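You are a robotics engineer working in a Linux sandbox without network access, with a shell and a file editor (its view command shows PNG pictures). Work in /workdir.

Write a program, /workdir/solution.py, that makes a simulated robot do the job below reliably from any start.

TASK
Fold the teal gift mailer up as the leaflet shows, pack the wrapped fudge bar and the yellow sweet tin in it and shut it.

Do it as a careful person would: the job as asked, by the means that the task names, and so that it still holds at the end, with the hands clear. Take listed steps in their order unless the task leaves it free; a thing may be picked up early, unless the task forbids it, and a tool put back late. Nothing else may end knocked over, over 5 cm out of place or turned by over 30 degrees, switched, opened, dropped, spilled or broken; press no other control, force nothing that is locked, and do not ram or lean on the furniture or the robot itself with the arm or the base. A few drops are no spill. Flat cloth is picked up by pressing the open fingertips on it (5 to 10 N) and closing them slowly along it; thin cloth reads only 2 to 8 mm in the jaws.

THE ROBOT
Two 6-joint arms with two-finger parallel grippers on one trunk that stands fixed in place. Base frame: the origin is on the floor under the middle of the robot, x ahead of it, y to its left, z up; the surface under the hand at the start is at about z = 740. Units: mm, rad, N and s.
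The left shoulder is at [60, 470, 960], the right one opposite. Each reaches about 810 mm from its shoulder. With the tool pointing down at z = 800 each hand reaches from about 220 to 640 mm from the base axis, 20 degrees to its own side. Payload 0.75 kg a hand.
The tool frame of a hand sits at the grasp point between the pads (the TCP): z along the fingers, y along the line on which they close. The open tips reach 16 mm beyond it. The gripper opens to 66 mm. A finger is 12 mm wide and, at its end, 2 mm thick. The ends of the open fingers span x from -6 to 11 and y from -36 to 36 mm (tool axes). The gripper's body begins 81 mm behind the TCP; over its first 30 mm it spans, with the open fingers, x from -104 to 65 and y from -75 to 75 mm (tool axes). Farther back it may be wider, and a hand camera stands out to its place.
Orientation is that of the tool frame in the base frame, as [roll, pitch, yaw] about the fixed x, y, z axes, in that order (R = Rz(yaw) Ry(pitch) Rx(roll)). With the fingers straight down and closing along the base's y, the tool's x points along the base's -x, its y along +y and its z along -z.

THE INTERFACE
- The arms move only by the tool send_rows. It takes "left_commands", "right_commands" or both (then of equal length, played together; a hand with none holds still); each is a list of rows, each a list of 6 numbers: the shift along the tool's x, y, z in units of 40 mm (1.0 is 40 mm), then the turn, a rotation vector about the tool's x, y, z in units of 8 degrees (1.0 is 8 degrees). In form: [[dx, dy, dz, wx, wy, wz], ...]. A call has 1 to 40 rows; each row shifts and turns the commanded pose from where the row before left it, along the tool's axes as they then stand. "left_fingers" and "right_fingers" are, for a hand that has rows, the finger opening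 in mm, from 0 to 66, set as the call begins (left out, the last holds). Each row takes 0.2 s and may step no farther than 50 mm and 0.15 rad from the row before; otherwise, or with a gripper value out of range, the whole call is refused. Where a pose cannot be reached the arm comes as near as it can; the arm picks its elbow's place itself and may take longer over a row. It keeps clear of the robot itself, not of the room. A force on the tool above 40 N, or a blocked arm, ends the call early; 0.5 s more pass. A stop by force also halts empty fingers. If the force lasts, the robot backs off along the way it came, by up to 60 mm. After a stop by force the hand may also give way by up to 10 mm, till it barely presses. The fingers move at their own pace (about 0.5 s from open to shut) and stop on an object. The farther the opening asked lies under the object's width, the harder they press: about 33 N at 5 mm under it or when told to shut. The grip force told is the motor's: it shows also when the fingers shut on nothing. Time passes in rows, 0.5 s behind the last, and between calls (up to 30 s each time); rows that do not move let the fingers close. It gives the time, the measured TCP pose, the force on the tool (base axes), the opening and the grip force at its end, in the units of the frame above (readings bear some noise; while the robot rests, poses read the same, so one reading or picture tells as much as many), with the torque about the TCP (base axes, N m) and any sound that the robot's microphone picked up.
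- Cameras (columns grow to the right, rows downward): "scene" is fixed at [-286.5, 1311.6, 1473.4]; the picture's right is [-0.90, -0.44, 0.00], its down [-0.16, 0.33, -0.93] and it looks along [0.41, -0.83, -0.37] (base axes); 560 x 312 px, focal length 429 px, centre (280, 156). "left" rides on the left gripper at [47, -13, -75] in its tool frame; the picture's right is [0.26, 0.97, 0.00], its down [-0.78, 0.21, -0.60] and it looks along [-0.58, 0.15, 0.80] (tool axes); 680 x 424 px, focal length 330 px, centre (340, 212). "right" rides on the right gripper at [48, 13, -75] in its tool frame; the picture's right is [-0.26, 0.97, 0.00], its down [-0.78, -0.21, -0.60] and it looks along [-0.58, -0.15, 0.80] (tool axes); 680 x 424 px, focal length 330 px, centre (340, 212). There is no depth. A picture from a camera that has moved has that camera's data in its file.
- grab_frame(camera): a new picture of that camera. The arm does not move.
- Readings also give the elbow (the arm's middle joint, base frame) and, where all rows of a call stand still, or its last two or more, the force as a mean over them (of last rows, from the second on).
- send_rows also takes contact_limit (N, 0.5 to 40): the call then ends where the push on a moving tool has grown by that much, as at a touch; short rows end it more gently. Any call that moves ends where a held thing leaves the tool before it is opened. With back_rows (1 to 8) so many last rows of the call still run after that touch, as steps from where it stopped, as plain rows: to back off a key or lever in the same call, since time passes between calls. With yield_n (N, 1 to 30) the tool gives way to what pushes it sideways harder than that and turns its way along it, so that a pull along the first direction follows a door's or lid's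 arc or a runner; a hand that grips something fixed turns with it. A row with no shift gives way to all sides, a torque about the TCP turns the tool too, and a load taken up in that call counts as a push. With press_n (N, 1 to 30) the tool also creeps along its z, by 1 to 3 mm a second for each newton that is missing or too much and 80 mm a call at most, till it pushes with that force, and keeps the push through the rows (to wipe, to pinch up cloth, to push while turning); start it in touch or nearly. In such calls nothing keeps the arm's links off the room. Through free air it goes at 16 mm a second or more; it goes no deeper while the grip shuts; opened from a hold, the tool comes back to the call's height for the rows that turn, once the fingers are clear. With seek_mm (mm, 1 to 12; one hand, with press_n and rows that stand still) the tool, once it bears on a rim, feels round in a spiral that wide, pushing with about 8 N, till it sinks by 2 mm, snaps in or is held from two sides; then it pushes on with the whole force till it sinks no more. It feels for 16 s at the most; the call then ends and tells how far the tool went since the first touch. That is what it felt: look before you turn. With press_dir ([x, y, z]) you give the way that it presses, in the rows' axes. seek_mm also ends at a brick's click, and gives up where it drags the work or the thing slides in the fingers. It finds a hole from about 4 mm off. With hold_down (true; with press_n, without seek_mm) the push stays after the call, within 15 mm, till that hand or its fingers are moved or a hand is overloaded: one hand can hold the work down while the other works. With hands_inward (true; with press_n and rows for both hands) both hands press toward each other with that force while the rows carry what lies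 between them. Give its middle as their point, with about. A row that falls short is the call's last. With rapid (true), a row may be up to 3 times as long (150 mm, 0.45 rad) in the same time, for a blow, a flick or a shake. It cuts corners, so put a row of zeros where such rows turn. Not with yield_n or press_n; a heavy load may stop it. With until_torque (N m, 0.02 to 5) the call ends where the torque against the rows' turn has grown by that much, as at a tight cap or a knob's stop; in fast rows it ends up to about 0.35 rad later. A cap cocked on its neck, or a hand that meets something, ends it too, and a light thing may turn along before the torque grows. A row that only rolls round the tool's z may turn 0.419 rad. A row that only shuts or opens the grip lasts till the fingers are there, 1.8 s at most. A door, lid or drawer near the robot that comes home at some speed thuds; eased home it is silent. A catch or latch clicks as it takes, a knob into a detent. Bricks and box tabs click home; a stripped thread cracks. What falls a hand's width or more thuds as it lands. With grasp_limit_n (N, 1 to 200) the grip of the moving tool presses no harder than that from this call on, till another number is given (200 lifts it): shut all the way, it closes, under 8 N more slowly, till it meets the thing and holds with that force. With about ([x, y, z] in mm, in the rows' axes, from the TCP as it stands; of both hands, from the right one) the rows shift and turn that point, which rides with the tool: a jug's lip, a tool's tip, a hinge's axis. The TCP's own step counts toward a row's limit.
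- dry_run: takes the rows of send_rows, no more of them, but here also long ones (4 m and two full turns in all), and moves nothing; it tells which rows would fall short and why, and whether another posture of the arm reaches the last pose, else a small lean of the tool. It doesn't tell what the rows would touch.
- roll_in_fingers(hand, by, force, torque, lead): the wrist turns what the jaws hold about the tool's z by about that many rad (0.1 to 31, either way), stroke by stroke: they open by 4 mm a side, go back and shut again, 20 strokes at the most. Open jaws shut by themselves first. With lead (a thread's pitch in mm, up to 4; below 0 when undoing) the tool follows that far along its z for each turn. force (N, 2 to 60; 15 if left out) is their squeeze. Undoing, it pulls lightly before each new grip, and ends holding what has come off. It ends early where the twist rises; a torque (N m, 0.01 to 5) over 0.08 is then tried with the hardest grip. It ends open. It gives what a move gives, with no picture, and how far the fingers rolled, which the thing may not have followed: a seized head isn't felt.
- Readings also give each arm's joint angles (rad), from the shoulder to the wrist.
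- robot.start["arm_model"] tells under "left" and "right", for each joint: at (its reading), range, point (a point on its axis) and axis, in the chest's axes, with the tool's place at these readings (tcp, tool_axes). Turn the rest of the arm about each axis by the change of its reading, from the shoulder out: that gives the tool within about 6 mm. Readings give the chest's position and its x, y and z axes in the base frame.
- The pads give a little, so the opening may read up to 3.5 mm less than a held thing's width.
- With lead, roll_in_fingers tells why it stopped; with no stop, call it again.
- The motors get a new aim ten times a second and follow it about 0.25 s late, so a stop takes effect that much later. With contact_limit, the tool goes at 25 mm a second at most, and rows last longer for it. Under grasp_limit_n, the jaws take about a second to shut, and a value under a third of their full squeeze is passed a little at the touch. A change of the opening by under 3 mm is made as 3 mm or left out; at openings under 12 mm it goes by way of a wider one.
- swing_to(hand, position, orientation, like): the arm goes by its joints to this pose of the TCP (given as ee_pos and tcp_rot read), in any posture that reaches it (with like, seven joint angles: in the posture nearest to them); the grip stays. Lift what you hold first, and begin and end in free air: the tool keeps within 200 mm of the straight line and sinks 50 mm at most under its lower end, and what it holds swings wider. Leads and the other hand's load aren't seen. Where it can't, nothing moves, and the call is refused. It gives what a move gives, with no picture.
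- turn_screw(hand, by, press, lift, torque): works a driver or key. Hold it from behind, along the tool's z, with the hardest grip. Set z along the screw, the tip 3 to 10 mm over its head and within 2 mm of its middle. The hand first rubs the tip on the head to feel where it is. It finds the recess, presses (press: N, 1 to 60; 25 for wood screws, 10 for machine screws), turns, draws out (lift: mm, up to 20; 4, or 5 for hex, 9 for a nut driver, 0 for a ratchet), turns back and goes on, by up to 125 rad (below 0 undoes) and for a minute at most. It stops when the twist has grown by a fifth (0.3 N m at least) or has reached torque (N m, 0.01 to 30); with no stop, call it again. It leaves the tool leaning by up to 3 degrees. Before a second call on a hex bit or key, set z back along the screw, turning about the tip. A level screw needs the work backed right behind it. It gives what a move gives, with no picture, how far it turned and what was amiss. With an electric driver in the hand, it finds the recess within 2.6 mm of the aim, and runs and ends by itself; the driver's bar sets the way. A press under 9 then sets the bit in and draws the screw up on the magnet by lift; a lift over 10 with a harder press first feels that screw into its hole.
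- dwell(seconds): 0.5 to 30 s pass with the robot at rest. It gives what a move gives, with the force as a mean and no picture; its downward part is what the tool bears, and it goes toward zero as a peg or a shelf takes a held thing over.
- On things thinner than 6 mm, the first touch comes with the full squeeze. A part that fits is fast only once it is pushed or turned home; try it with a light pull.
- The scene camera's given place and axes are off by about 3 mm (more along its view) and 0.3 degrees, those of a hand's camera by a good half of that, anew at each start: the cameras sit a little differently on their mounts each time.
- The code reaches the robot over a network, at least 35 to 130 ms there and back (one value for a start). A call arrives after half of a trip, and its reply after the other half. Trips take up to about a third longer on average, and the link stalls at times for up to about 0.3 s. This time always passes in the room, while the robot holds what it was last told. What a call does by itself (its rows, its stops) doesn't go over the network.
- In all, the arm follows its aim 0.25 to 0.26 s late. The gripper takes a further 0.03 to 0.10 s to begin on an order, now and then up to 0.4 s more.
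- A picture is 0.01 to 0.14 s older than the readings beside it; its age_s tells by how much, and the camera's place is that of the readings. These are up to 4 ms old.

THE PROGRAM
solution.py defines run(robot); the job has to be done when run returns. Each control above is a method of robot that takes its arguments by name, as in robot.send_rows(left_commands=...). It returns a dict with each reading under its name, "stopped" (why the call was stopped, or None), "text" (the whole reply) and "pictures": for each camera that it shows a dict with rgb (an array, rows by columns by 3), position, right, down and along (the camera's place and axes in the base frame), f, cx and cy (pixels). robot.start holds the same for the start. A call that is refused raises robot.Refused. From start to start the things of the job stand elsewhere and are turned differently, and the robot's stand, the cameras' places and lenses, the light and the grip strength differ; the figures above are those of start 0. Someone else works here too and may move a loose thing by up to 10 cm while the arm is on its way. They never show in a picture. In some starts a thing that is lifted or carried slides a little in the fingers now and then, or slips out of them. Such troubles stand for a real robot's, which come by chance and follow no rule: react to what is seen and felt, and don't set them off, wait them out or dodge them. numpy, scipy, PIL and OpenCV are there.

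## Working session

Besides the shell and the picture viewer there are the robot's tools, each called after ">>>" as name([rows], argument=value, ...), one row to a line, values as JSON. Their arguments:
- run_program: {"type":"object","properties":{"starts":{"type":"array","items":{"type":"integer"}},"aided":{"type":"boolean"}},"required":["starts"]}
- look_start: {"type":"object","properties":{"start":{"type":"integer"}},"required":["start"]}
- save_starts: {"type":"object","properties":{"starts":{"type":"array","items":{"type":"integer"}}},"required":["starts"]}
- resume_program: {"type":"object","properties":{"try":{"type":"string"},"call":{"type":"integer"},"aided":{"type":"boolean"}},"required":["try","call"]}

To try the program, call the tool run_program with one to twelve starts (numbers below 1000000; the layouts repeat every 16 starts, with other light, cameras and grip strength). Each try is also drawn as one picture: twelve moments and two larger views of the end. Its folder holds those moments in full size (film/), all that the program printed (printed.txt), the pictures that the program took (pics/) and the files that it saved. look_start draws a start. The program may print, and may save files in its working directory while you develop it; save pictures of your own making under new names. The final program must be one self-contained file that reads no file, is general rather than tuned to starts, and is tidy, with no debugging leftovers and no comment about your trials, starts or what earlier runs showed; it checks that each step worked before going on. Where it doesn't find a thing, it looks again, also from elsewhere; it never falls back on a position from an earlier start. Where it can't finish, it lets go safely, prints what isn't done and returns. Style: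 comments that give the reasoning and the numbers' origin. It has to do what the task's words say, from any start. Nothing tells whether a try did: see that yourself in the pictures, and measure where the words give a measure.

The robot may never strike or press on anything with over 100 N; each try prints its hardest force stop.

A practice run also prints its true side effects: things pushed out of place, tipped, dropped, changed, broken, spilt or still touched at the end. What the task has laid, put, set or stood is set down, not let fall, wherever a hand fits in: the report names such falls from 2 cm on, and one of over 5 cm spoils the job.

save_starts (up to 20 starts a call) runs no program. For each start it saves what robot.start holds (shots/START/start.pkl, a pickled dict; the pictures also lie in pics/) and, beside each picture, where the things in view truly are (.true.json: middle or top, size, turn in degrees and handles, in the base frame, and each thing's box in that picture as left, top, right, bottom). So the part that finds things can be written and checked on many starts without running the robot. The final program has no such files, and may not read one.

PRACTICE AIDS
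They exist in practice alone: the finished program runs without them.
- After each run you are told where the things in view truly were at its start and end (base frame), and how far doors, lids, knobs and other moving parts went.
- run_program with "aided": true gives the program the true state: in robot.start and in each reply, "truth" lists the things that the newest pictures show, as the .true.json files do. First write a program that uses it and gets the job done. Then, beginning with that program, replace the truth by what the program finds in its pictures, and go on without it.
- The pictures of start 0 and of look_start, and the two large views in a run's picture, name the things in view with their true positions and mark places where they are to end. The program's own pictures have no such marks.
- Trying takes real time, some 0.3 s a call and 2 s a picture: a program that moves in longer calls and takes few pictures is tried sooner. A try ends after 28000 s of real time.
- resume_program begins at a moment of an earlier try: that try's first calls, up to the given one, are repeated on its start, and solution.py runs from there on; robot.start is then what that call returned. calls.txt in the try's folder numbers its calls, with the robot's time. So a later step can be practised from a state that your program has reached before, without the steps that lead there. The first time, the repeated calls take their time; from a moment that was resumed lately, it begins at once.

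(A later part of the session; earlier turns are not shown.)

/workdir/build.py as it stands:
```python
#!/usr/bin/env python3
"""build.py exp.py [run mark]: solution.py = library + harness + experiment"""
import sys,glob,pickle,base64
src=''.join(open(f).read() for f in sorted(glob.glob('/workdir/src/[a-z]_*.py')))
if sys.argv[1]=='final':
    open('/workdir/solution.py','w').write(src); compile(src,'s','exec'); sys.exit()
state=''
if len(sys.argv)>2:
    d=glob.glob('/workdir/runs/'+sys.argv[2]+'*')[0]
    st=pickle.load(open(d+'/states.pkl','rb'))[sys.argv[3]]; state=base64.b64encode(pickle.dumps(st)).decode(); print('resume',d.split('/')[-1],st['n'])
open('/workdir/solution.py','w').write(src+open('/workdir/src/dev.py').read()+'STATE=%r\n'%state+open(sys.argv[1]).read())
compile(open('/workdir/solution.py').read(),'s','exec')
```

>>> run_program(starts=[115,227,225,226,235,233], aided=true)

```text
start 115: the program ran to its end; ended at 171 s after 87 calls; force stops 0; side effects: none; picture: runs/095_start115/film.png
truly, at the start (base frame, mm): teal gift mailer middle [379.0, -180.0, 741.0], turned -81.0 degrees; wrapped fudge bar middle [359.0, 131.0, 749.0], turned -33.0 degrees; teal gift mailer inside top [382.0, -179.0, 743.0], turned -81.0 degrees; yellow sweet tin middle [540.0, 78.0, 749.0], turned 23.0 degrees; teal gift mailer right wall top middle [403.0, -331.0, 741.0], turned to 0.0 degrees (shut 90.0, open 0.0); teal gift mailer right back ear middle [477.0, -274.0, 741.0], turned to 0.0 degrees (shut 90.0, open 0.0); teal gift mailer right inner wall middle [408.0, -364.0, 741.0], turned to 0.0 degrees (shut 90.0, open 0.0); teal gift mailer right outer wall middle [397.0, -298.0, 741.0], turned to -0.0 degrees (shut 90.0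, open 0.0); teal gift mailer right lid wing middle [559.0, -252.0, 741.0], turned to 0.0 degrees (shut 90.0, open 0.0); teal gift mailer left inner wall middle [349.0, 4.0, 741.0], turned to 0.0 degrees (shut 90.0, open 0.0); teal gift mailer right front ear middle [314.0, -300.0, 741.0], turned to -0.0 degrees (shut 90.0, open 0.0); teal gift mailer left wall top middle [354.0, -29.0, 741.0], turned to 0.0 degrees (shut 90.0, open 0.0); teal gift mailer back wall middle [462.0, -167.0, 741.0], turned to -0.0 degrees (shut 90.0, open 0.0); teal gift mailer left outer wall middle [360.0, -63.0, 741.0], turned to -0.0 degrees (shut 90.0, open 0.0); teal gift mailer lid middle [543.0, -154.0, 741.0], turned to -0.0 degrees (shut 90.0, open 0.0); teal gift mailer left back ear middle [443.0, -60.0, 741.0], turned to 0.0 degrees (shut 90.0, open 0.0)
truly, at the end (base frame, mm): teal gift mailer middle [379.0, -180.0, 741.0], turned -81.0 degrees; wrapped fudge bar middle [288.0, 332.0, 749.0], turned 1.0 degrees; teal gift mailer inside top [382.0, -179.0, 743.0], turned -81.0 degrees; yellow sweet tin middle [290.0, 264.0, 749.0], turned 0.0 degrees; teal gift mailer right front ear middle [314.0, -300.0, 741.0], turned to -0.0 degrees (shut 90.0, open 0.0); teal gift mailer right inner wall middle [408.0, -364.0, 741.0], turned to 0.0 degrees (shut 90.0, open 0.0); teal gift mailer right wall top middle [403.0, -331.0, 741.0], turned to 0.0 degrees (shut 90.0, open 0.0); teal gift mailer right outer wall middle [397.0, -298.0, 741.0], turned to -0.0 degrees (shut 90.0, open 0.0); teal gift mailer front wall middle [296.0, -193.0, 741.0], turned to 0.0 degrees (shut 90.0, open 0.0); teal gift mailer left inner wall middle [349.0, 4.0, 741.0], turned to 0.0 degrees (shut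 90.0, open 0.0); teal gift mailer right back ear middle [477.0, -274.0, 741.0], turned to 0.0 degrees (shut 90.0, open 0.0); teal gift mailer left wall top middle [354.0, -29.0, 741.0], turned to 0.0 degrees (shut 90.0, open 0.0); teal gift mailer back wall middle [462.0, -167.0, 741.0], turned to -0.0 degrees (shut 90.0, open 0.0); teal gift mailer left outer wall middle [360.0, -63.0, 741.0], turned to -0.0 degrees (shut 90.0, open 0.0); teal gift mailer left front ear middle [280.0, -86.0, 741.0], turned to -0.0 degrees (shut 90.0, open 0.0); teal gift mailer right lid wing middle [559.0, -252.0, 741.0], turned to 0.0 degrees (shut 90.0, open 0.0)
truly, parts that move: teal gift mailer right wall top turns from 90 (shut) to 0 (open) degrees: 0 at the start, 0 to 0 on the way, 0 at the end; teal gift mailer right back ear turns from 90 (shut) to 0 (open) degrees: 0 at the start, 0 to 0 on the way, 0 at the end; teal gift mailer right inner wall turns from 90 (shut) to 0 (open) degrees: 0 at the start, 0 to 0 on the way, 0 at the end; teal gift mailer right outer wall turns from 90 (shut) to 0 (open) degrees: -0 at the start, -0 to -0 on the way, -0 at the end; teal gift mailer right lid wing turns from 90 (shut) to 0 (open) degrees: 0 at the start, 0 to 0 on the way, 0 at the end; teal gift mailer left inner wall turns from 90 (shut) to 0 (open) degrees: 0 at the start, 0 to 0 on the way, 0 at the end; teal gift mailer right front ear turns from 90 (shut) to 0 (open) degrees: -0 at the start, -0 to -0 on the way, -0 at the end; teal gift mailer left wall top turns from 90 (shut) to 0 (open) degrees: 0 at the start, 0 to 0 on the way, 0 at the end
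wrapped fudge bar [288.0, 332.0, 749.0] 1.0
yellow sweet tin [290.0, 264.0, 749.0] 0.0
tries 0 trouble 1

start 227: the program ran to its end; ended at 161 s after 86 calls; force stops 0; side effects: none; picture: runs/095_start227/film.png
truly, at the start (base frame, mm): teal gift mailer middle [379.0, -180.0, 741.0], turned -81.0 degrees; wrapped fudge bar middle [359.0, 131.0, 749.0], turned -33.0 degrees; teal gift mailer inside top [382.0, -179.0, 743.0], turned -81.0 degrees; yellow sweet tin middle [540.0, 78.0, 749.0], turned 23.0 degrees; teal gift mailer left inner wall middle [349.0, 4.0, 741.0], turned to 0.0 degrees (shut 90.0, open 0.0); teal gift mailer left wall top middle [354.0, -29.0, 741.0], turned to 0.0 degrees (shut 90.0, open 0.0); teal gift mailer left outer wall middle [360.0, -63.0, 741.0], turned to -0.0 degrees (shut 90.0, open 0.0); teal gift mailer right outer wall middle [397.0, -298.0, 741.0], turned to -0.0 degrees (shut 90.0, open 0.0); teal gift mailer left back ear middle [443.0, -60.0, 741.0], turned to 0.0 degrees (shut 90.0, open 0.0); teal gift mailer left front ear middle [280.0, -86.0, 741.0], turned to -0.0 degrees (shut 90.0, open 0.0); teal gift mailer right wall top middle [403.0, -331.0, 741.0], turned to 0.0 degrees (shut 90.0, open 0.0); teal gift mailer right back ear middle [477.0, -274.0, 741.0], turned to 0.0 degrees (shut 90.0, open 0.0); teal gift mailer right front ear middle [314.0, -300.0, 741.0], turned to -0.0 degrees (shut 90.0, open 0.0); teal gift mailer right inner wall middle [408.0, -364.0, 741.0], turned to 0.0 degrees (shut 90.0, open 0.0); teal gift mailer back wall middle [462.0, -167.0, 741.0], turned to -0.0 degrees (shut 90.0, open 0.0); teal gift mailer front wall middle [296.0, -193.0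, 741.0], turned to 0.0 degrees (shut 90.0, open 0.0)
truly, at the end (base frame, mm): teal gift mailer middle [379.0, -180.0, 741.0], turned -81.0 degrees; wrapped fudge bar middle [291.0, 329.0, 749.0], turned 2.0 degrees; teal gift mailer inside top [382.0, -179.0, 743.0], turned -81.0 degrees; yellow sweet tin middle [292.0, 263.0, 749.0], turned 1.0 degrees; teal gift mailer right front ear middle [314.0, -300.0, 741.0], turned to -0.0 degrees (shut 90.0, open 0.0); teal gift mailer right inner wall middle [408.0, -364.0, 741.0], turned to 0.0 degrees (shut 90.0, open 0.0); teal gift mailer right wall top middle [403.0, -331.0, 741.0], turned to 0.0 degrees (shut 90.0, open 0.0); teal gift mailer right outer wall middle [397.0, -298.0, 741.0], turned to -0.0 degrees (shut 90.0, open 0.0); teal gift mailer left inner wall middle [349.0, 4.0, 741.0], turned to 0.0 degrees (shut 90.0, open 0.0); teal gift mailer front wall middle [296.0, -193.0, 741.0], turned to 0.0 degrees (shut 90.0, open 0.0); teal gift mailer right back ear middle [477.0, -274.0, 741.0], turned to 0.0 degrees (shut 90.0, open 0.0); teal gift mailer left wall top middle [354.0, -29.0, 741.0], turned to 0.0 degrees (shut 90.0, open 0.0); teal gift mailer back wall middle [462.0, -167.0, 741.0], turned to -0.0 degrees (shut 90.0, open 0.0); teal gift mailer left outer wall middle [360.0, -63.0, 741.0], turned to -0.0 degrees (shut 90.0, open 0.0); teal gift mailer left front ear middle [280.0, -86.0, 741.0], turned to -0.0 degrees (shut 90.0, open 0.0); teal gift mailer right lid wing middle [559.0, -252.0, 741.0], turned to 0.0 degrees (shut 90.0, open 0.0)
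truly, parts that move: teal gift mailer left inner wall turns from 90 (shut) to 0 (open) degrees: 0 at the start, 0 to 0 on the way, 0 at the end; teal gift mailer left wall top turns from 90 (shut) to 0 (open) degrees: 0 at the start, 0 to 0 on the way, 0 at the end; teal gift mailer left outer wall turns from 90 (shut) to 0 (open) degrees: -0 at the start, -0 to -0 on the way, -0 at the end; teal gift mailer right outer wall turns from 90 (shut) to 0 (open) degrees: -0 at the start, -0 to -0 on the way, -0 at the end; teal gift mailer left back ear turns from 90 (shut) to 0 (open) degrees: 0 at the start, 0 to 0 on the way, 0 at the end; teal gift mailer left front ear turns from 90 (shut) to 0 (open) degrees: -0 at the start, -0 to -0 on the way, -0 at the end; teal gift mailer right wall top turns from 90 (shut) to 0 (open) degrees: 0 at the start, 0 to 0 on the way, 0 at the end; teal gift mailer right back ear turns from 90 (shut) to 0 (open) degrees: 0 at the start, 0 to 0 on the way, 0 at the end
wrapped fudge bar [291.0, 329.0, 749.0] 2.0
yellow sweet tin [292.0, 263.0, 749.0] 1.0
tries 0 trouble 1

start 225: the program ran to its end; ended at 159 s after 73 calls; force stops 0; side effects: none; picture: runs/095_start225/film.png
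truly, at the start (base frame, mm): teal gift mailer middle [369.0, -182.0, 741.0], turned -90.0 degrees; wrapped fudge bar middle [335.0, 141.0, 749.0], turned -12.0 degrees; teal gift mailer inside top [373.0, -182.0, 743.0], turned -90.0 degrees; yellow sweet tin middle [522.0, 36.0, 749.0], turned -20.0 degrees; teal gift mailer right outer wall middle [370.0, -301.0, 741.0], turned to -0.0 degrees (shut 90.0, open 0.0); teal gift mailer right wall top middle [370.0, -335.0, 741.0], turned to 0.0 degrees (shut 90.0, open 0.0); teal gift mailer right front ear middle [287.0, -291.0, 741.0], turned to -0.0 degrees (shut 90.0, open 0.0); teal gift mailer right back ear middle [452.0, -290.0, 741.0], turned to 0.0 degrees (shut 90.0, open 0.0); teal gift mailer front wall middle [285.0, -182.0, 741.0], turned to 0.0 degrees (shut 90.0, open 0.0); teal gift mailer back wall middle [453.0, -181.0, 741.0], turned to -0.0 degrees (shut 90.0, open 0.0); teal gift mailer right inner wall middle [370.0, -368.0, 741.0], turned to 0.0 degrees (shut 90.0, open 0.0); teal gift mailer right lid wing middle [536.0, -280.0, 741.0], turned to 0.0 degrees (shut 90.0, open 0.0); teal gift mailer lid middle [535.0, -181.0, 741.0], turned to -0.0 degrees (shut 90.0, open 0.0); teal gift mailer left outer wall middle [368.0, -63.0, 741.0], turned to -0.0 degrees (shut 90.0, open 0.0); teal gift mailer left inner wall middle [368.0, 4.0, 741.0], turned to 0.0 degrees (shut 90.0, open 0.0); teal gift mailer left front ear middle [286.0, -74.0, 741.0], turned to -0.0 degrees (shut 90.0, open 0.0)
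truly, at the end (base frame, mm): teal gift mailer middle [369.0, -182.0, 741.0], turned -90.0 degrees; wrapped fudge bar middle [288.0, 326.0, 749.0], turned 0.0 degrees; teal gift mailer inside top [373.0, -182.0, 743.0], turned -90.0 degrees; yellow sweet tin middle [291.0, 260.0, 749.0], turned 0.0 degrees; teal gift mailer right inner wall middle [370.0, -368.0, 741.0], turned to 0.0 degrees (shut 90.0, open 0.0); teal gift mailer right wall top middle [370.0, -335.0, 741.0], turned to 0.0 degrees (shut 90.0, open 0.0); teal gift mailer right front ear middle [287.0, -291.0, 741.0], turned to -0.0 degrees (shut 90.0, open 0.0); teal gift mailer right outer wall middle [370.0, -301.0, 741.0], turned to -0.0 degrees (shut 90.0, open 0.0); teal gift mailer right back ear middle [452.0, -290.0, 741.0], turned to 0.0 degrees (shut 90.0, open 0.0); teal gift mailer left inner wall middle [368.0, 4.0, 741.0], turned to 0.0 degrees (shut 90.0, open 0.0); teal gift mailer front wall middle [285.0, -182.0, 741.0], turned to 0.0 degrees (shut 90.0, open 0.0); leaflet middle [553.0, -530.0, 873.0], turned -87.0 degrees; teal gift mailer left wall top middle [368.0, -29.0, 741.0], turned to 0.0 degrees (shut 90.0, open 0.0); teal gift mailer back wall middle [453.0, -181.0, 741.0], turned to -0.0 degrees (shut 90.0, open 0.0); teal gift mailer left front ear middle [286.0, -74.0, 741.0], turned to -0.0 degrees (shut 90.0, open 0.0); teal gift mailer right lid wing middle [536.0, -280.0, 741.0], turned to 0.0 degrees (shut 90.0, open 0.0)
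truly, parts that move: teal gift mailer right outer wall turns from 90 (shut) to 0 (open) degrees: -0 at the start, -0 to -0 on the way, -0 at the end; teal gift mailer right wall top turns from 90 (shut) to 0 (open) degrees: 0 at the start, 0 to 0 on the way, 0 at the end; teal gift mailer right front ear turns from 90 (shut) to 0 (open) degrees: -0 at the start, -0 to -0 on the way, -0 at the end; teal gift mailer right back ear turns from 90 (shut) to 0 (open) degrees: 0 at the start, 0 to 0 on the way, 0 at the end; teal gift mailer front wall turns from 90 (shut) to 0 (open) degrees: 0 at the start, 0 to 0 on the way, 0 at the end; teal gift mailer back wall turns from 90 (shut) to 0 (open) degrees: -0 at the start, -0 to -0 on the way, -0 at the end; teal gift mailer right inner wall turns from 90 (shut) to 0 (open) degrees: 0 at the start, 0 to 0 on the way, 0 at the end; teal gift mailer right lid wing turns from 90 (shut) to 0 (open) degrees: 0 at the start, 0 to 0 on the way, 0 at the end
wrapped fudge bar [288.0, 326.0, 749.0] 0.0
yellow sweet tin [291.0, 260.0, 749.0] 0.0
tries 0 trouble 0

start 226: the program ran to its end; ended at 177 s after 86 calls; force stops 0; side effects: none; picture: runs/095_start226/film.png
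truly, at the start (base frame, mm): teal gift mailer middle [305.0, -172.0, 741.0], turned -62.0 degrees; wrapped fudge bar middle [311.0, 168.0, 749.0], turned -29.0 degrees; teal gift mailer inside top [309.0, -170.0, 743.0], turned -62.0 degrees; yellow sweet tin middle [553.0, 108.0, 749.0], turned 19.0 degrees; teal gift mailer left lid wing middle [407.0, -6.0, 741.0], turned to 0.0 degrees (shut 90.0, open 0.0); teal gift mailer left back ear middle [328.0, -37.0, 741.0], turned to 0.0 degrees (shut 90.0, open 0.0); teal gift mailer right back ear middle [428.0, -230.0, 741.0], turned to 0.0 degrees (shut 90.0, open 0.0); teal gift mailer right outer wall middle [360.0, -277.0, 741.0], turned to -0.0 degrees (shut 90.0, open 0.0); teal gift mailer back wall middle [380.0, -133.0, 741.0], turned to -0.0 degrees (shut 90.0, open 0.0); teal gift mailer right wall top middle [376.0, -307.0, 741.0], turned to 0.0 degrees (shut 90.0, open 0.0); teal gift mailer left inner wall middle [219.0, -7.0, 741.0], turned to 0.0 degrees (shut 90.0, open 0.0); teal gift mailer left wall top middle [234.0, -36.0, 741.0], turned to 0.0 degrees (shut 90.0, open 0.0); teal gift mailer right front ear middle [282.0, -306.0, 741.0], turned to -0.0 degrees (shut 90.0, open 0.0); teal gift mailer right inner wall middle [391.0, -337.0, 741.0], turned to 0.0 degrees (shut 90.0, open 0.0); teal gift mailer front wall middle [231.0, -211.0, 741.0], turned to 0.0 degrees (shut 90.0, open 0.0); teal gift mailer left outer wall middle [250.0, -66.0, 741.0], turned to -0.0 degrees (shut 90.0, open 0.0)
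truly, at the end (base frame, mm): teal gift mailer middle [305.0, -172.0, 741.0], turned -62.0 degrees; wrapped fudge bar middle [300.0, 325.0, 749.0], turned 0.0 degrees; teal gift mailer inside top [309.0, -170.0, 743.0], turned -62.0 degrees; yellow sweet tin middle [301.0, 258.0, 749.0], turned -1.0 degrees; teal gift mailer right front ear middle [282.0, -306.0, 741.0], turned to -0.0 degrees (shut 90.0, open 0.0); teal gift mailer right inner wall middle [391.0, -337.0, 741.0], turned to 0.0 degrees (shut 90.0, open 0.0); teal gift mailer right wall top middle [376.0, -307.0, 741.0], turned to 0.0 degrees (shut 90.0, open 0.0); teal gift mailer right outer wall middle [360.0, -277.0, 741.0], turned to -0.0 degrees (shut 90.0, open 0.0); teal gift mailer left inner wall middle [219.0, -7.0, 741.0], turned to 0.0 degrees (shut 90.0, open 0.0); teal gift mailer front wall middle [231.0, -211.0, 741.0], turned to 0.0 degrees (shut 90.0, open 0.0); teal gift mailer right back ear middle [428.0, -230.0, 741.0], turned to 0.0 degrees (shut 90.0, open 0.0); teal gift mailer left wall top middle [234.0, -36.0, 741.0], turned to 0.0 degrees (shut 90.0, open 0.0); teal gift mailer left lid wing middle [407.0, -6.0, 741.0], turned to 0.0 degrees (shut 90.0, open 0.0); teal gift mailer left back ear middle [328.0, -37.0, 741.0], turned to 0.0 degrees (shut 90.0, open 0.0); leaflet middle [540.0, -586.0, 873.0], turned -86.0 degrees; teal gift mailer left outer wall middle [250.0, -66.0, 741.0], turned to -0.0 degrees (shut 90.0, open 0.0)
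truly, parts that move: teal gift mailer left lid wing turns from 90 (shut) to 0 (open) degrees: 0 at the start, 0 to 0 on the way, 0 at the end; teal gift mailer left back ear turns from 90 (shut) to 0 (open) degrees: 0 at the start, 0 to 0 on the way, 0 at the end; teal gift mailer right back ear turns from 90 (shut) to 0 (open) degrees: 0 at the start, 0 to 0 on the way, 0 at the end; teal gift mailer right outer wall turns from 90 (shut) to 0 (open) degrees: -0 at the start, -0 to -0 on the way, -0 at the end; teal gift mailer back wall turns from 90 (shut) to 0 (open) degrees: -0 at the start, -0 to -0 on the way, -0 at the end; teal gift mailer right wall top turns from 90 (shut) to 0 (open) degrees: 0 at the start, 0 to 0 on the way, 0 at the end; teal gift mailer left inner wall turns from 90 (shut) to 0 (open) degrees: 0 at the start, 0 to 0 on the way, 0 at the end; teal gift mailer left wall top turns from 90 (shut) to 0 (open) degrees: 0 at the start, 0 to 0 on the way, 0 at the end
wrapped fudge bar [300.0, 325.0, 749.0] 0.0
yellow sweet tin [301.0, 258.0, 749.0] -1.0
tries 0 trouble 1

start 235: the program ran to its end; ended at 170 s after 85 calls; force stops 0; side effects: none; picture: runs/095_start235/film.png
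truly, at the start (base frame, mm): teal gift mailer middle [287.0, -144.0, 741.0], turned -103.0 degrees; wrapped fudge bar middle [329.0, 167.0, 749.0], turned 12.0 degrees; teal gift mailer inside top [291.0, -145.0, 743.0], turned -103.0 degrees; yellow sweet tin middle [569.0, 105.0, 749.0], turned -5.0 degrees; teal gift mailer right back ear middle [342.0, -269.0, 741.0], turned to 0.0 degrees (shut 90.0, open 0.0); teal gift mailer right lid wing middle [426.0, -280.0, 741.0], turned to 0.0 degrees (shut 90.0, open 0.0); teal gift mailer back wall middle [369.0, -164.0, 741.0], turned to -0.0 degrees (shut 90.0, open 0.0); teal gift mailer lid middle [449.0, -183.0, 741.0], turned to -0.0 degrees (shut 90.0, open 0.0); teal gift mailer right outer wall middle [259.0, -260.0, 741.0], turned to -0.0 degrees (shut 90.0, open 0.0); teal gift mailer right wall top middle [251.0, -293.0, 741.0], turned to 0.0 degrees (shut 90.0, open 0.0); teal gift mailer tuck flap middle [525.0, -201.0, 741.0], turned to -0.0 degrees (shut 90.0, open 0.0); teal gift mailer right inner wall middle [244.0, -325.0, 741.0], turned to 0.0 degrees (shut 90.0, open 0.0); teal gift mailer left lid wing middle [472.0, -86.0, 741.0], turned to 0.0 degrees (shut 90.0, open 0.0); teal gift mailer left back ear middle [392.0, -58.0, 741.0], turned to 0.0 degrees (shut 90.0, open 0.0); teal gift mailer front wall middle [205.0, -125.0, 741.0], turned to -0.0 degrees (shut 90.0, open 0.0); teal gift mailer left outer wall middle [314.0, -29.0, 741.0], turned to -0.0 degrees (shut 90.0, open 0.0)
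truly, at the end (base frame, mm): teal gift mailer middle [287.0, -144.0, 741.0], turned -103.0 degrees; wrapped fudge bar middle [301.0, 329.0, 749.0], turned 0.0 degrees; teal gift mailer inside top [291.0, -145.0, 743.0], turned -103.0 degrees; yellow sweet tin middle [301.0, 260.0, 749.0], turned 0.0 degrees; teal gift mailer right inner wall middle [244.0, -325.0, 741.0], turned to 0.0 degrees (shut 90.0, open 0.0); teal gift mailer left inner wall middle [330.0, 37.0, 741.0], turned to 0.0 degrees (shut 90.0, open 0.0); teal gift mailer right wall top middle [251.0, -293.0, 741.0], turned to 0.0 degrees (shut 90.0, open 0.0); teal gift mailer right back ear middle [342.0, -269.0, 741.0], turned to 0.0 degrees (shut 90.0, open 0.0); teal gift mailer right outer wall middle [259.0, -260.0, 741.0], turned to -0.0 degrees (shut 90.0, open 0.0); teal gift mailer left wall top middle [322.0, 4.0, 741.0], turned to 0.0 degrees (shut 90.0, open 0.0); teal gift mailer right lid wing middle [426.0, -280.0, 741.0], turned to 0.0 degrees (shut 90.0, open 0.0); teal gift mailer left front ear middle [232.0, -20.0, 741.0], turned to -0.0 degrees (shut 90.0, open 0.0); leaflet middle [540.0, -551.0, 873.0], turned -101.0 degrees; teal gift mailer left outer wall middle [314.0, -29.0, 741.0], turned to -0.0 degrees (shut 90.0, open 0.0); teal gift mailer back wall middle [369.0, -164.0, 741.0], turned to -0.0 degrees (shut 90.0, open 0.0); teal gift mailer lid middle [449.0, -183.0, 741.0], turned to -0.0 degrees (shut 90.0, open 0.0)
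truly, parts that move: teal gift mailer right back ear turns from 90 (shut) to 0 (open) degrees: 0 at the start, 0 to 0 on the way, 0 at the end; teal gift mailer right lid wing turns from 90 (shut) to 0 (open) degrees: 0 at the start, 0 to 0 on the way, 0 at the end; teal gift mailer back wall turns from 90 (shut) to 0 (open) degrees: -0 at the start, -0 to -0 on the way, -0 at the end; teal gift mailer lid turns from 90 (shut) to 0 (open) degrees: -0 at the start, -0 to -0 on the way, -0 at the end; teal gift mailer right outer wall turns from 90 (shut) to 0 (open) degrees: -0 at the start, -0 to -0 on the way, -0 at the end; teal gift mailer right wall top turns from 90 (shut) to 0 (open) degrees: 0 at the start, 0 to 0 on the way, 0 at the end; teal gift mailer tuck flap turns from 90 (shut) to 0 (open) degrees: -0 at the start, -0 to -0 on the way, -0 at the end; teal gift mailer right inner wall turns from 90 (shut) to 0 (open) degrees: 0 at the start, 0 to 0 on the way, 0 at the end
wrapped fudge bar [301.0, 329.0, 749.0] 0.0
yellow sweet tin [301.0, 260.0, 749.0] 0.0
tries 0 trouble 1

start 233: the program ran to its end; ended at 131 s after 66 calls; force stops 0; side effects: none; picture: runs/095_start233/film.png
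truly, at the start (base frame, mm): teal gift mailer middle [316.0, -120.0, 741.0], turned -73.0 degrees; wrapped fudge bar middle [336.0, 177.0, 749.0], turned 16.0 degrees; teal gift mailer inside top [320.0, -119.0, 743.0], turned -73.0 degrees; yellow sweet tin middle [525.0, 184.0, 749.0], turned 1.0 degrees; teal gift mailer front wall middle [236.0, -145.0, 741.0], turned to 0.0 degrees (shut 90.0, open 0.0); teal gift mailer back wall middle [396.0, -96.0, 741.0], turned to -0.0 degrees (shut 90.0, open 0.0); teal gift mailer right outer wall middle [351.0, -234.0, 741.0], turned to -0.0 degrees (shut 90.0, open 0.0); teal gift mailer left inner wall middle [261.0, 58.0, 741.0], turned to 0.0 degrees (shut 90.0, open 0.0); teal gift mailer left wall top middle [271.0, 26.0, 741.0], turned to 0.0 degrees (shut 90.0, open 0.0); teal gift mailer right front ear middle [269.0, -248.0, 741.0], turned to -0.0 degrees (shut 90.0, open 0.0); teal gift mailer right back ear middle [427.0, -200.0, 741.0], turned to 0.0 degrees (shut 90.0, open 0.0); teal gift mailer right wall top middle [361.0, -266.0, 741.0], turned to 0.0 degrees (shut 90.0, open 0.0); teal gift mailer left outer wall middle [281.0, -6.0, 741.0], turned to -0.0 degrees (shut 90.0, open 0.0); teal gift mailer left back ear middle [363.0, 8.0, 741.0], turned to 0.0 degrees (shut 90.0, open 0.0); teal gift mailer left front ear middle [205.0, -41.0, 741.0], turned to -0.0 degrees (shut 90.0, open 0.0); teal gift mailer right inner wall middle [370.0, -298.0, 741.0], turned to 0.0 degrees (shut 90.0, open 0.0)
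truly, at the end (base frame, mm): teal gift mailer middle [316.0, -120.0, 741.0], turned -73.0 degrees; wrapped fudge bar middle [295.0, 325.0, 749.0], turned -1.0 degrees; teal gift mailer inside top [320.0, -119.0, 743.0], turned -73.0 degrees; yellow sweet tin middle [295.0, 256.0, 749.0], turned 0.0 degrees; teal gift mailer left inner wall middle [261.0, 58.0, 741.0], turned to 0.0 degrees (shut 90.0, open 0.0); teal gift mailer right inner wall middle [370.0, -298.0, 741.0], turned to 0.0 degrees (shut 90.0, open 0.0); teal gift mailer left wall top middle [271.0, 26.0, 741.0], turned to 0.0 degrees (shut 90.0, open 0.0); teal gift mailer right wall top middle [361.0, -266.0, 741.0], turned to 0.0 degrees (shut 90.0, open 0.0); teal gift mailer right front ear middle [269.0, -248.0, 741.0], turned to -0.0 degrees (shut 90.0, open 0.0); teal gift mailer right outer wall middle [351.0, -234.0, 741.0], turned to -0.0 degrees (shut 90.0, open 0.0); teal gift mailer left outer wall middle [281.0, -6.0, 741.0], turned to -0.0 degrees (shut 90.0, open 0.0); teal gift mailer left back ear middle [363.0, 8.0, 741.0], turned to 0.0 degrees (shut 90.0, open 0.0); teal gift mailer right back ear middle [427.0, -200.0, 741.0], turned to 0.0 degrees (shut 90.0, open 0.0); teal gift mailer left lid wing middle [446.0, 24.0, 741.0], turned to 0.0 degrees (shut 90.0, open 0.0); teal gift mailer left front ear middle [205.0, -41.0, 741.0], turned to -0.0 degrees (shut 90.0, open 0.0); teal gift mailer front wall middle [236.0, -145.0, 741.0], turned to 0.0 degrees (shut 90.0, open 0.0)
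truly, parts that move: teal gift mailer front wall turns from 90 (shut) to 0 (open) degrees: 0 at the start, 0 to 0 on the way, 0 at the end; teal gift mailer back wall turns from 90 (shut) to 0 (open) degrees: -0 at the start, -0 to -0 on the way, -0 at the end; teal gift mailer right outer wall turns from 90 (shut) to 0 (open) degrees: -0 at the start, -0 to -0 on the way, -0 at the end; teal gift mailer left inner wall turns from 90 (shut) to 0 (open) degrees: 0 at the start, 0 to 0 on the way, 0 at the end; teal gift mailer left wall top turns from 90 (shut) to 0 (open) degrees: 0 at the start, 0 to 0 on the way, 0 at the end; teal gift mailer right front ear turns from 90 (shut) to 0 (open) degrees: -0 at the start, -0 to -0 on the way, -0 at the end; teal gift mailer right back ear turns from 90 (shut) to 0 (open) degrees: 0 at the start, 0 to 0 on the way, 0 at the end; teal gift mailer right wall top turns from 90 (shut) to 0 (open) degrees: 0 at the start, 0 to 0 on the way, 0 at the end
wrapped fudge bar [295.0, 325.0, 749.0] -1.0
yellow sweet tin [295.0, 256.0, 749.0] 0.0
tries 0 trouble 0
```

```bash
cd /workdir; for s in 115 227 225 226 235 233; do echo "== $s"; grep -a "shove\|DRAW\|TROUBLE\|spot tin\|draw_nearer" runs/095_start$s/log.txt | cut -c1-110; done
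```

```text
== 115
39 spot tin [545.  74.] 22 [-3.6  1.3] 0
42 shove.press:9 l[197 233  17] e[ 3 -2  5] |  | 379,-180,9
43 shove:10 l[208 165  17] e[ 5 -1  4] |  | 379,-180,9
44 shove.let_go:10 l[210 164  67] e[ 2 -1  0] |  | 379,-180,9
shoved from [545.1  73.8 740. ] to [566.9  11.8 740. ]
60 spot tin [566.   8.] 22 [-2.1  0.9] -1
TROUBLE the tin is out of reach
DRAW tin [565.8   8.2 740. ] 22
69 draw_nearer.press:11 l[201 170  18] e[ 2 -4  6] |  | 379,-180,9
70 draw_nearer:12 l[149 232  18] e[ 1 -5  7] |  | 379,-180,9
71 draw_nearer.let_go:13 l[147 231  68] e[-1 -1  0] |  | 379,-180,9
DRAWN [506.7  62.1 740. ]
74 spot tin [506.  62.] 22 [-2.7  1.2] 0
76 spot tin [505.  61.] 22 [-3.3  0.4] 0
87 spot tin [297. 261.] -1 [-3.9 -0.3] 0
== 227
38 spot tin [544.  75.] 22 [-4.9  2.1] 0
43 shove.press:9 l[192 234  17] e[ 0 -2  4] |  | 379,-180,9
44 shove:10 l[252 203  16] e[ 0 -2  3] |  | 379,-180,9
45 shove.let_go:10 l[252 202  65] e[ 1  0 -1] |  | 379,-180,9
shoved from [543.7  74.9 740. ] to [603.5  51.6 740. ]
49 spot tin [597.  52.] 22 [-9.2  0.5] -1
61 spot tin [602.  54.] 22 [-4.3  2.8] -1
TROUBLE the tin is out of reach
DRAW tin [602.1  54.  740. ] 22
69 draw_nearer.press:11 l[244 210  17] e[ 2 -2  5] |  | 379,-180,9
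70 draw_nearer:12 l[188 267  17] e[ 3 -4  6] |  | 379,-180,9
71 draw_nearer.let_go:13 l[188 267  66] e[ 0  0 -1] |  | 379,-180,9
DRAWN [538.7 102.7 740. ]
74 spot tin [539. 103.] 22 [-4.5  2.9] 0
76 spot tin [539. 101.] 21 [-5.3  1.5] 0
86 spot tin [298. 260.] -1 [-4.5 -0.5] -2
== 225
44 spot tin [527.  36.] -20 [-2.  -0.7] 0
no shove
60 spot tin [527.  37.] -20 [-1.5  0.5] 0
62 spot tin [526.  38.] -20 [-3.   1.1] 0
73 spot tin [297. 261.] 0 [-1.5 -0.2] 0
== 226
39 spot tin [546. 110.] 20 [ 0.7 -1.1] 1
42 shove.press:9 l[347 137  11] e[-1  1 -2] |  | 305,-172,28
43 shove:10 l[400  88  11] e[ 0  1 -2] |  | 305,-172,28
44 shove.let_go:10 l[402  88  58] e[ 2  0 -3] |  | 305,-172,28
shoved from [546.  109.9 740. ] to [612.   90.3 740. ]
48 spot tin [576.  27.] 20 [ 0.6 -0.1] 0
60 spot tin [576.  26.] 20 [ 0.8 -1.4] 0
TROUBLE the tin is out of reach
DRAW tin [575.7  25.8 740. ] 20
68 draw_nearer.press:11 l[332  53  19] e[ 0 -3  8] |  | 305,-172,28
69 draw_nearer:12 l[303 127  20] e[ 1 -5  9] |  | 305,-172,28
70 draw_nearer.let_go:13 l[299 127  67] e[-4  0 -2] |  | 305,-172,28
DRAWN [515.1  78.  740. ]
73 spot tin [515.  78.] 21 [ 0.3 -1.1] 0
75 spot tin [516.  78.] 20 [ 1.3 -0.8] 0
86 spot tin [294. 259.] 0 [ 2.  -0.5] 0
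== 235
39 spot tin [566. 108.] -5 [-3.1  0.9] 0
44 shove.press:9 l[213 308  18] e[ 4 -2  6] |  | 287,-144,-13
45 shove:10 l[247 221  19] e[5 3 6] |  | 287,-144,-13
46 shove.let_go:10 l[248 222  65] e[ 1  1 -4] |  | 287,-144,-13
shoved from [566.3 107.9 740. ] to [580.5  17.5 740. ]
60 spot tin [579.  16.] -5 [-1.5  2.2] 0
TROUBLE the tin is out of reach
DRAW tin [578.8  16.1 740. ] -5
70 draw_nearer.press:11 l[240 224  19] e[ 4 -4  8] |  | 287,-144,-13
71 draw_nearer:12 l[168 262  19] e[ 5 -4  8] |  | 287,-144,-13
72 draw_nearer.let_go:13 l[168 262  67] e[ 0  0 -2] |  | 287,-144,-13
DRAWN [518.6  68.8 740. ]
75 spot tin [521.  68.] -6 [-1.5  1.1] 0
77 spot tin [521.  68.] -6 [-1.1  0.8] 0
85 spot tin [299. 262.] -1 [-2.4 -0.5] -1
== 233
36 spot tin [524. 185.] 2 [2.8 0.4] 0
no shove
38 spot tin [524. 184.] 1 [2.9 0.1] 0
40 spot tin [527. 185.] 2 [5.6 1.1] 1
53 spot tin [525. 182.] 1 [ 3.2 -2.4] 0
55 spot tin [526. 182.] 2 [ 4.2 -2.2] 0
66 spot tin [294. 255.] 1 [3.6 0.3] 0
```

```bash
cd /workdir; ./build.py final; mkdir -p bak/095; cp src/*.py bak/095/; for s in 113 122; do grep -v "send_rows$\|grab_frame$\|dwell$" runs/089_start$s/calls.txt | head; done; python - <<'E'
import re
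def load(s): 
    L=[l.split() for l in open('/workdir/runs/089_start%d/calls.txt'%s)]
    return [(int(l[0]),float(l[1]),l[3]) for l in L if l[0].isdigit()]
for s in (112,113,122,118,123):
    c=load(s); g=[x for x in c if x[2]=='grab_frame']
    print(s,' '.join('%d@%d'%(n,t) for n,t,_ in g[20:]))
E
```

```text
112 56@117 67@136 70@142 77@154 89@177 101@200 111@219 125@245 141@292 151@314 169@359 172@363 190@405 192@407 201@423 212@454 214@457 226@488 232@498 238@513 248@543 250@546 259@574 264@588 273@621 275@624 279@634 305@700 307@704 313@714 322@730 334@764 336@767 359@823 361@827 365@835 371@858 377@868 379@872 381@875 392@898 394@902 396@905 398@908 413@935 415@939 418@945 424@961 433@986 449@1016 451@1021 453@1024 460@1041 475@1065 480@1076 501@1131 503@1133 508@1144 510@1147
113 57@107 59@110 70@128 72@131 74@134 85@156 88@162 97@177 108@198 120@219 132@238 142@257 154@279 170@326 184@349 197@373 215@418 231@457 233@459 242@475 250@503 252@506 260@532 266@541 274@557 284@586 286@589 296@616 301@629 313@664 315@668 319@677 346@744 348@750 354@760 363@775 373@807 375@809 399@865 401@869 405@878 411@902 417@911 419@916 421@919 433@942 435@945 437@948 439@951 452@976 454@979 457@985 465@1003 475@1030 489@1055 491@1057 498@1077 513@1103 518@1114 543@1169 545@1172 550@1183 552@1187
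122 53@111 63@128 66@135 73@147 83@166 94@187 103@203 115@228 132@274 145@294 156@316 171@358 188@398 190@400 199@415 209@444 211@447 222@477 228@486 237@503 246@531 248@534 255@559 260@573 270@606 272@609 276@619 300@683 302@686 308@696 317@712 327@743 329@746 352@799 354@802 358@810 364@833 370@842 372@846 374@849 387@867 389@870 391@872 393@875 408@900 410@903 412@906 414@910 428@935 430@938 433@944 440@964 450@992 465@1018 467@1023 469@1026 476@1042 491@1068 496@1079 520@1133 522@1137 527@1148 529@1151
118 46@121 48@124 50@133 53@147 55@150 57@154 59@156 61@161 63@165 66@175 69@184 71@185 73@189 84@208 86@211 88@213 101@232 103@234 113@252 116@258 125@274 136@295 147@315 157@334 171@360 187@407 199@430 216@477 234@519 236@521 244@536 254@566 256@570 266@598 272@608 281@626 291@655 293@658 300@683 305@697 314@730 316@734 320@744 344@805 346@809 352@819 361@835 372@868 374@871 396@929 398@933 402@942 408@966 414@975 416@979 418@983 430@1006 432@1010 434@1013 436@1016 450@1041 452@1044 454@1046 456@1049 467@1072 469@1076 472@1082 480@1102 488@1130 501@1153 503@1157 510@1175 523@1199 528@1213 550@1272 552@1276 557@1287 559@1289
123 55@109 57@112 67@133 70@139 78@153 90@174 101@195 112@213 126@238 144@285 154@306 170@349 183@375 196@401 209@427 227@465 229@467 240@482 249@497 258@525 260@528 271@556 277@565 286@583 295@611 297@614 306@640 311@653 322@687 324@690 328@700 356@768 358@770 364@781 373@796 383@828 385@830 407@887 409@891 413@900 419@922 425@931 427@935 429@938 441@961 443@964 445@967 447@971 461@996 463@999 466@1005 475@1024 486@1056 501@1081 503@1083 511@1099 525@1122 530@1135 552@1192 554@1195 559@1206 561@1212
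```

```bash
cd /workdir; for d in runs/08[4-8]_start*; do grep -a -B1 -A2 "STOP" $d/log.txt | grep -av "left the tool" | grep -a -A2 "STOP" | cut -c1-170 | sed "s|^|$(basename $d) |"; done | head -60; grep -a "^mark" runs/088_start220/log.txt | tr '\n' ';'
```

```text
087_start209    STOP 358 stopped in row 10 (left hand): the force on the tool passed its limit at 40 N (the readings are from after the stop); the commanded pose is now the me
087_start209 TROUBLE the move was stopped by a force
087_start209 358 roll_side:12 o50.3 l[ 6 63 68] e[0 0 0] | lFE 92 lBE 92 | 401,-32,-3
mark 1 32;mark 2 65;mark bending the tuck flap 122;mark raising the back wall 138;mark bending the front wall 149;mark creasing the back wall 166;mark raising the front wall 186;mark 3 186;mark folding the left front ear 208;mark folding the left back ear 218;mark folding the right front ear 243;mark folding the right back ear 255;mark standing the back wall up 260;mark 4 260;mark raising the right wall 272;mark locking the right wall 331;mark raising the left wall 379;mark locking the left wall 402;mark 5 402;mark opening the lid 412;mark 6 461;mark folding the tuck flap 483;mark folding the wings 528;mark shutting the lid 552;
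```

```bash
cd /workdir; ./build.py final; grep -c "development harness" solution.py; awk 'length>125' solution.py | wc -l; python -m pyflakes solution.py 2>&1 | head -5; sed -n '/^def first_in_reach/,/could not be cleared/p' solution.py; cp solution.py bak/solution_096.py
```

```text
0
0
python3.13: No module named pyflakes
def first_in_reach(hand, frame, tips):
    """The first of some fingertip poses in a frame that the arm can come down to, or None."""
    return next((tip for tip in tips if all(hand.reaches((frame @ tip).moved(UP * z)) for z in (0, 50))), None)


def pick(rig, name, grips):
    """Take a thing by its long sides with one of some fingertip poses in its frame; returns that pose."""
    hand, thing = rig.left, find_thing(rig, name)
    grip = first_in_reach(hand, thing, grips)
    if grip is None:
        raise Failed("the %s is out of reach" % name)
    # A last look from close by, with the whole label between the fingers: someone may have moved it meanwhile.
    travel(rig, {hand: thing @ grip @ Pose((25, 0, -80), np.eye(3))}, {hand: 66}, rest=3)
    again = spot_things(rig, hand).get(name)
    if again is None or np.linalg.norm(again.p - thing.p) > 20 or abs(again.R[:, 0] @ thing.R[:, 1]) > sind(15):
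        raise Failed("the %s is no longer where it was" % name)
    # So near, the hand's shadow can cut a corner off the label, so its turn is taken from the first look.
    goal = Pose(again.p, thing.R) @ grip
    rig.place({hand: [backed(goal, 35), goal]}, 60, {hand: jaws_for(rig, name, goal)})
    rig.grip({hand: 0}, 14, grasp_limit_n=THINGS[name].grip)      # under so light a limit the jaws shut slowly
    check_held(hand, name)
    return grip


def put_aside(rig, name, place):
    """Carry a thing to a place, just high enough to pass over the other one."""
    hand, lift = rig.left, UP * (THICK + 6)
    grip = pick(rig, name, GRIPS)
    rig.move({hand: [hand.goal().moved(lift), (place @ grip).moved(lift)]}, 120)
    check_held(hand, name)
    rig.move({hand: place @ grip}, 30, rest=1)
    rig.grip({hand: 66}, 3, grasp_limit_n=200)
    rig.move({hand: hand.goal().moved(UP * 50)}, 100)
    rig.things[name] = place
    if np.linalg.norm(find_thing(rig, name).p - place.p) > 15:
        raise Failed("the %s is not at its place" % name)


def draw_nearer(rig, name):
    """Drag a thing 80 mm toward the shoulder by its top: shut fingers can lean any way, so they outreach a grip."""
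    hand, middle = rig.left, rig.things[name].p
    inward = unit((hand.chain.point[1] - middle) * (1, 1, 0))
    frame = Pose(middle, rz(np.degrees(np.arctan2(inward[1], inward[0]))))
    # Held ahead of its middle, it follows without spinning. The tips touch with a corner, 6 from their middle.
    tip = first_in_reach(hand, frame, [Pose((8, 0, THICK + 6 * sind(lean)), leaning(0, lean)) for lean in (20, 30, 40, 50)])
    if tip is None:
        raise Failed("the %s is out of reach" % name)
    top, weight = frame @ tip, 4              # N, too little to dent the fudge
    travel(rig, {hand: top.moved(UP * 50)}, {hand: 0})
    press(rig, {hand: top}, weight)
    rig.move({hand: [hand.loaded(top.moved(inward * d), weight * (inward / 2 - UP)) for d in (0, 40, 80)]}, 50)
    let_go(rig, [hand], 50)
    rig.things[name] = rig.things[name].moved(inward * 80)


def clear_table(rig):
    """The blank needs the middle of the table, so both things go to its near left corner, a finger's room apart."""
    names, places = list(THINGS), [flat(298, y, 0) for y in (328, 258)]
    for _ in range(14):
        for name in names:
            if name not in rig.things:
                find_thing(rig, name)
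        name = min(names, key=lambda n: places[0].gap(rig.things[n])[0])       # so that the place is sure to be free
        if attempt(rig, lambda: put_aside(rig, name, places[0])):
            names.remove(name)
            places.pop(0)
        elif first_in_reach(rig.left, rig.things[name], GRIPS) is None:
            attempt(rig, lambda: draw_nearer(rig, name))
        if not names:
            return
    raise Failed("the table could not be cleared")
```

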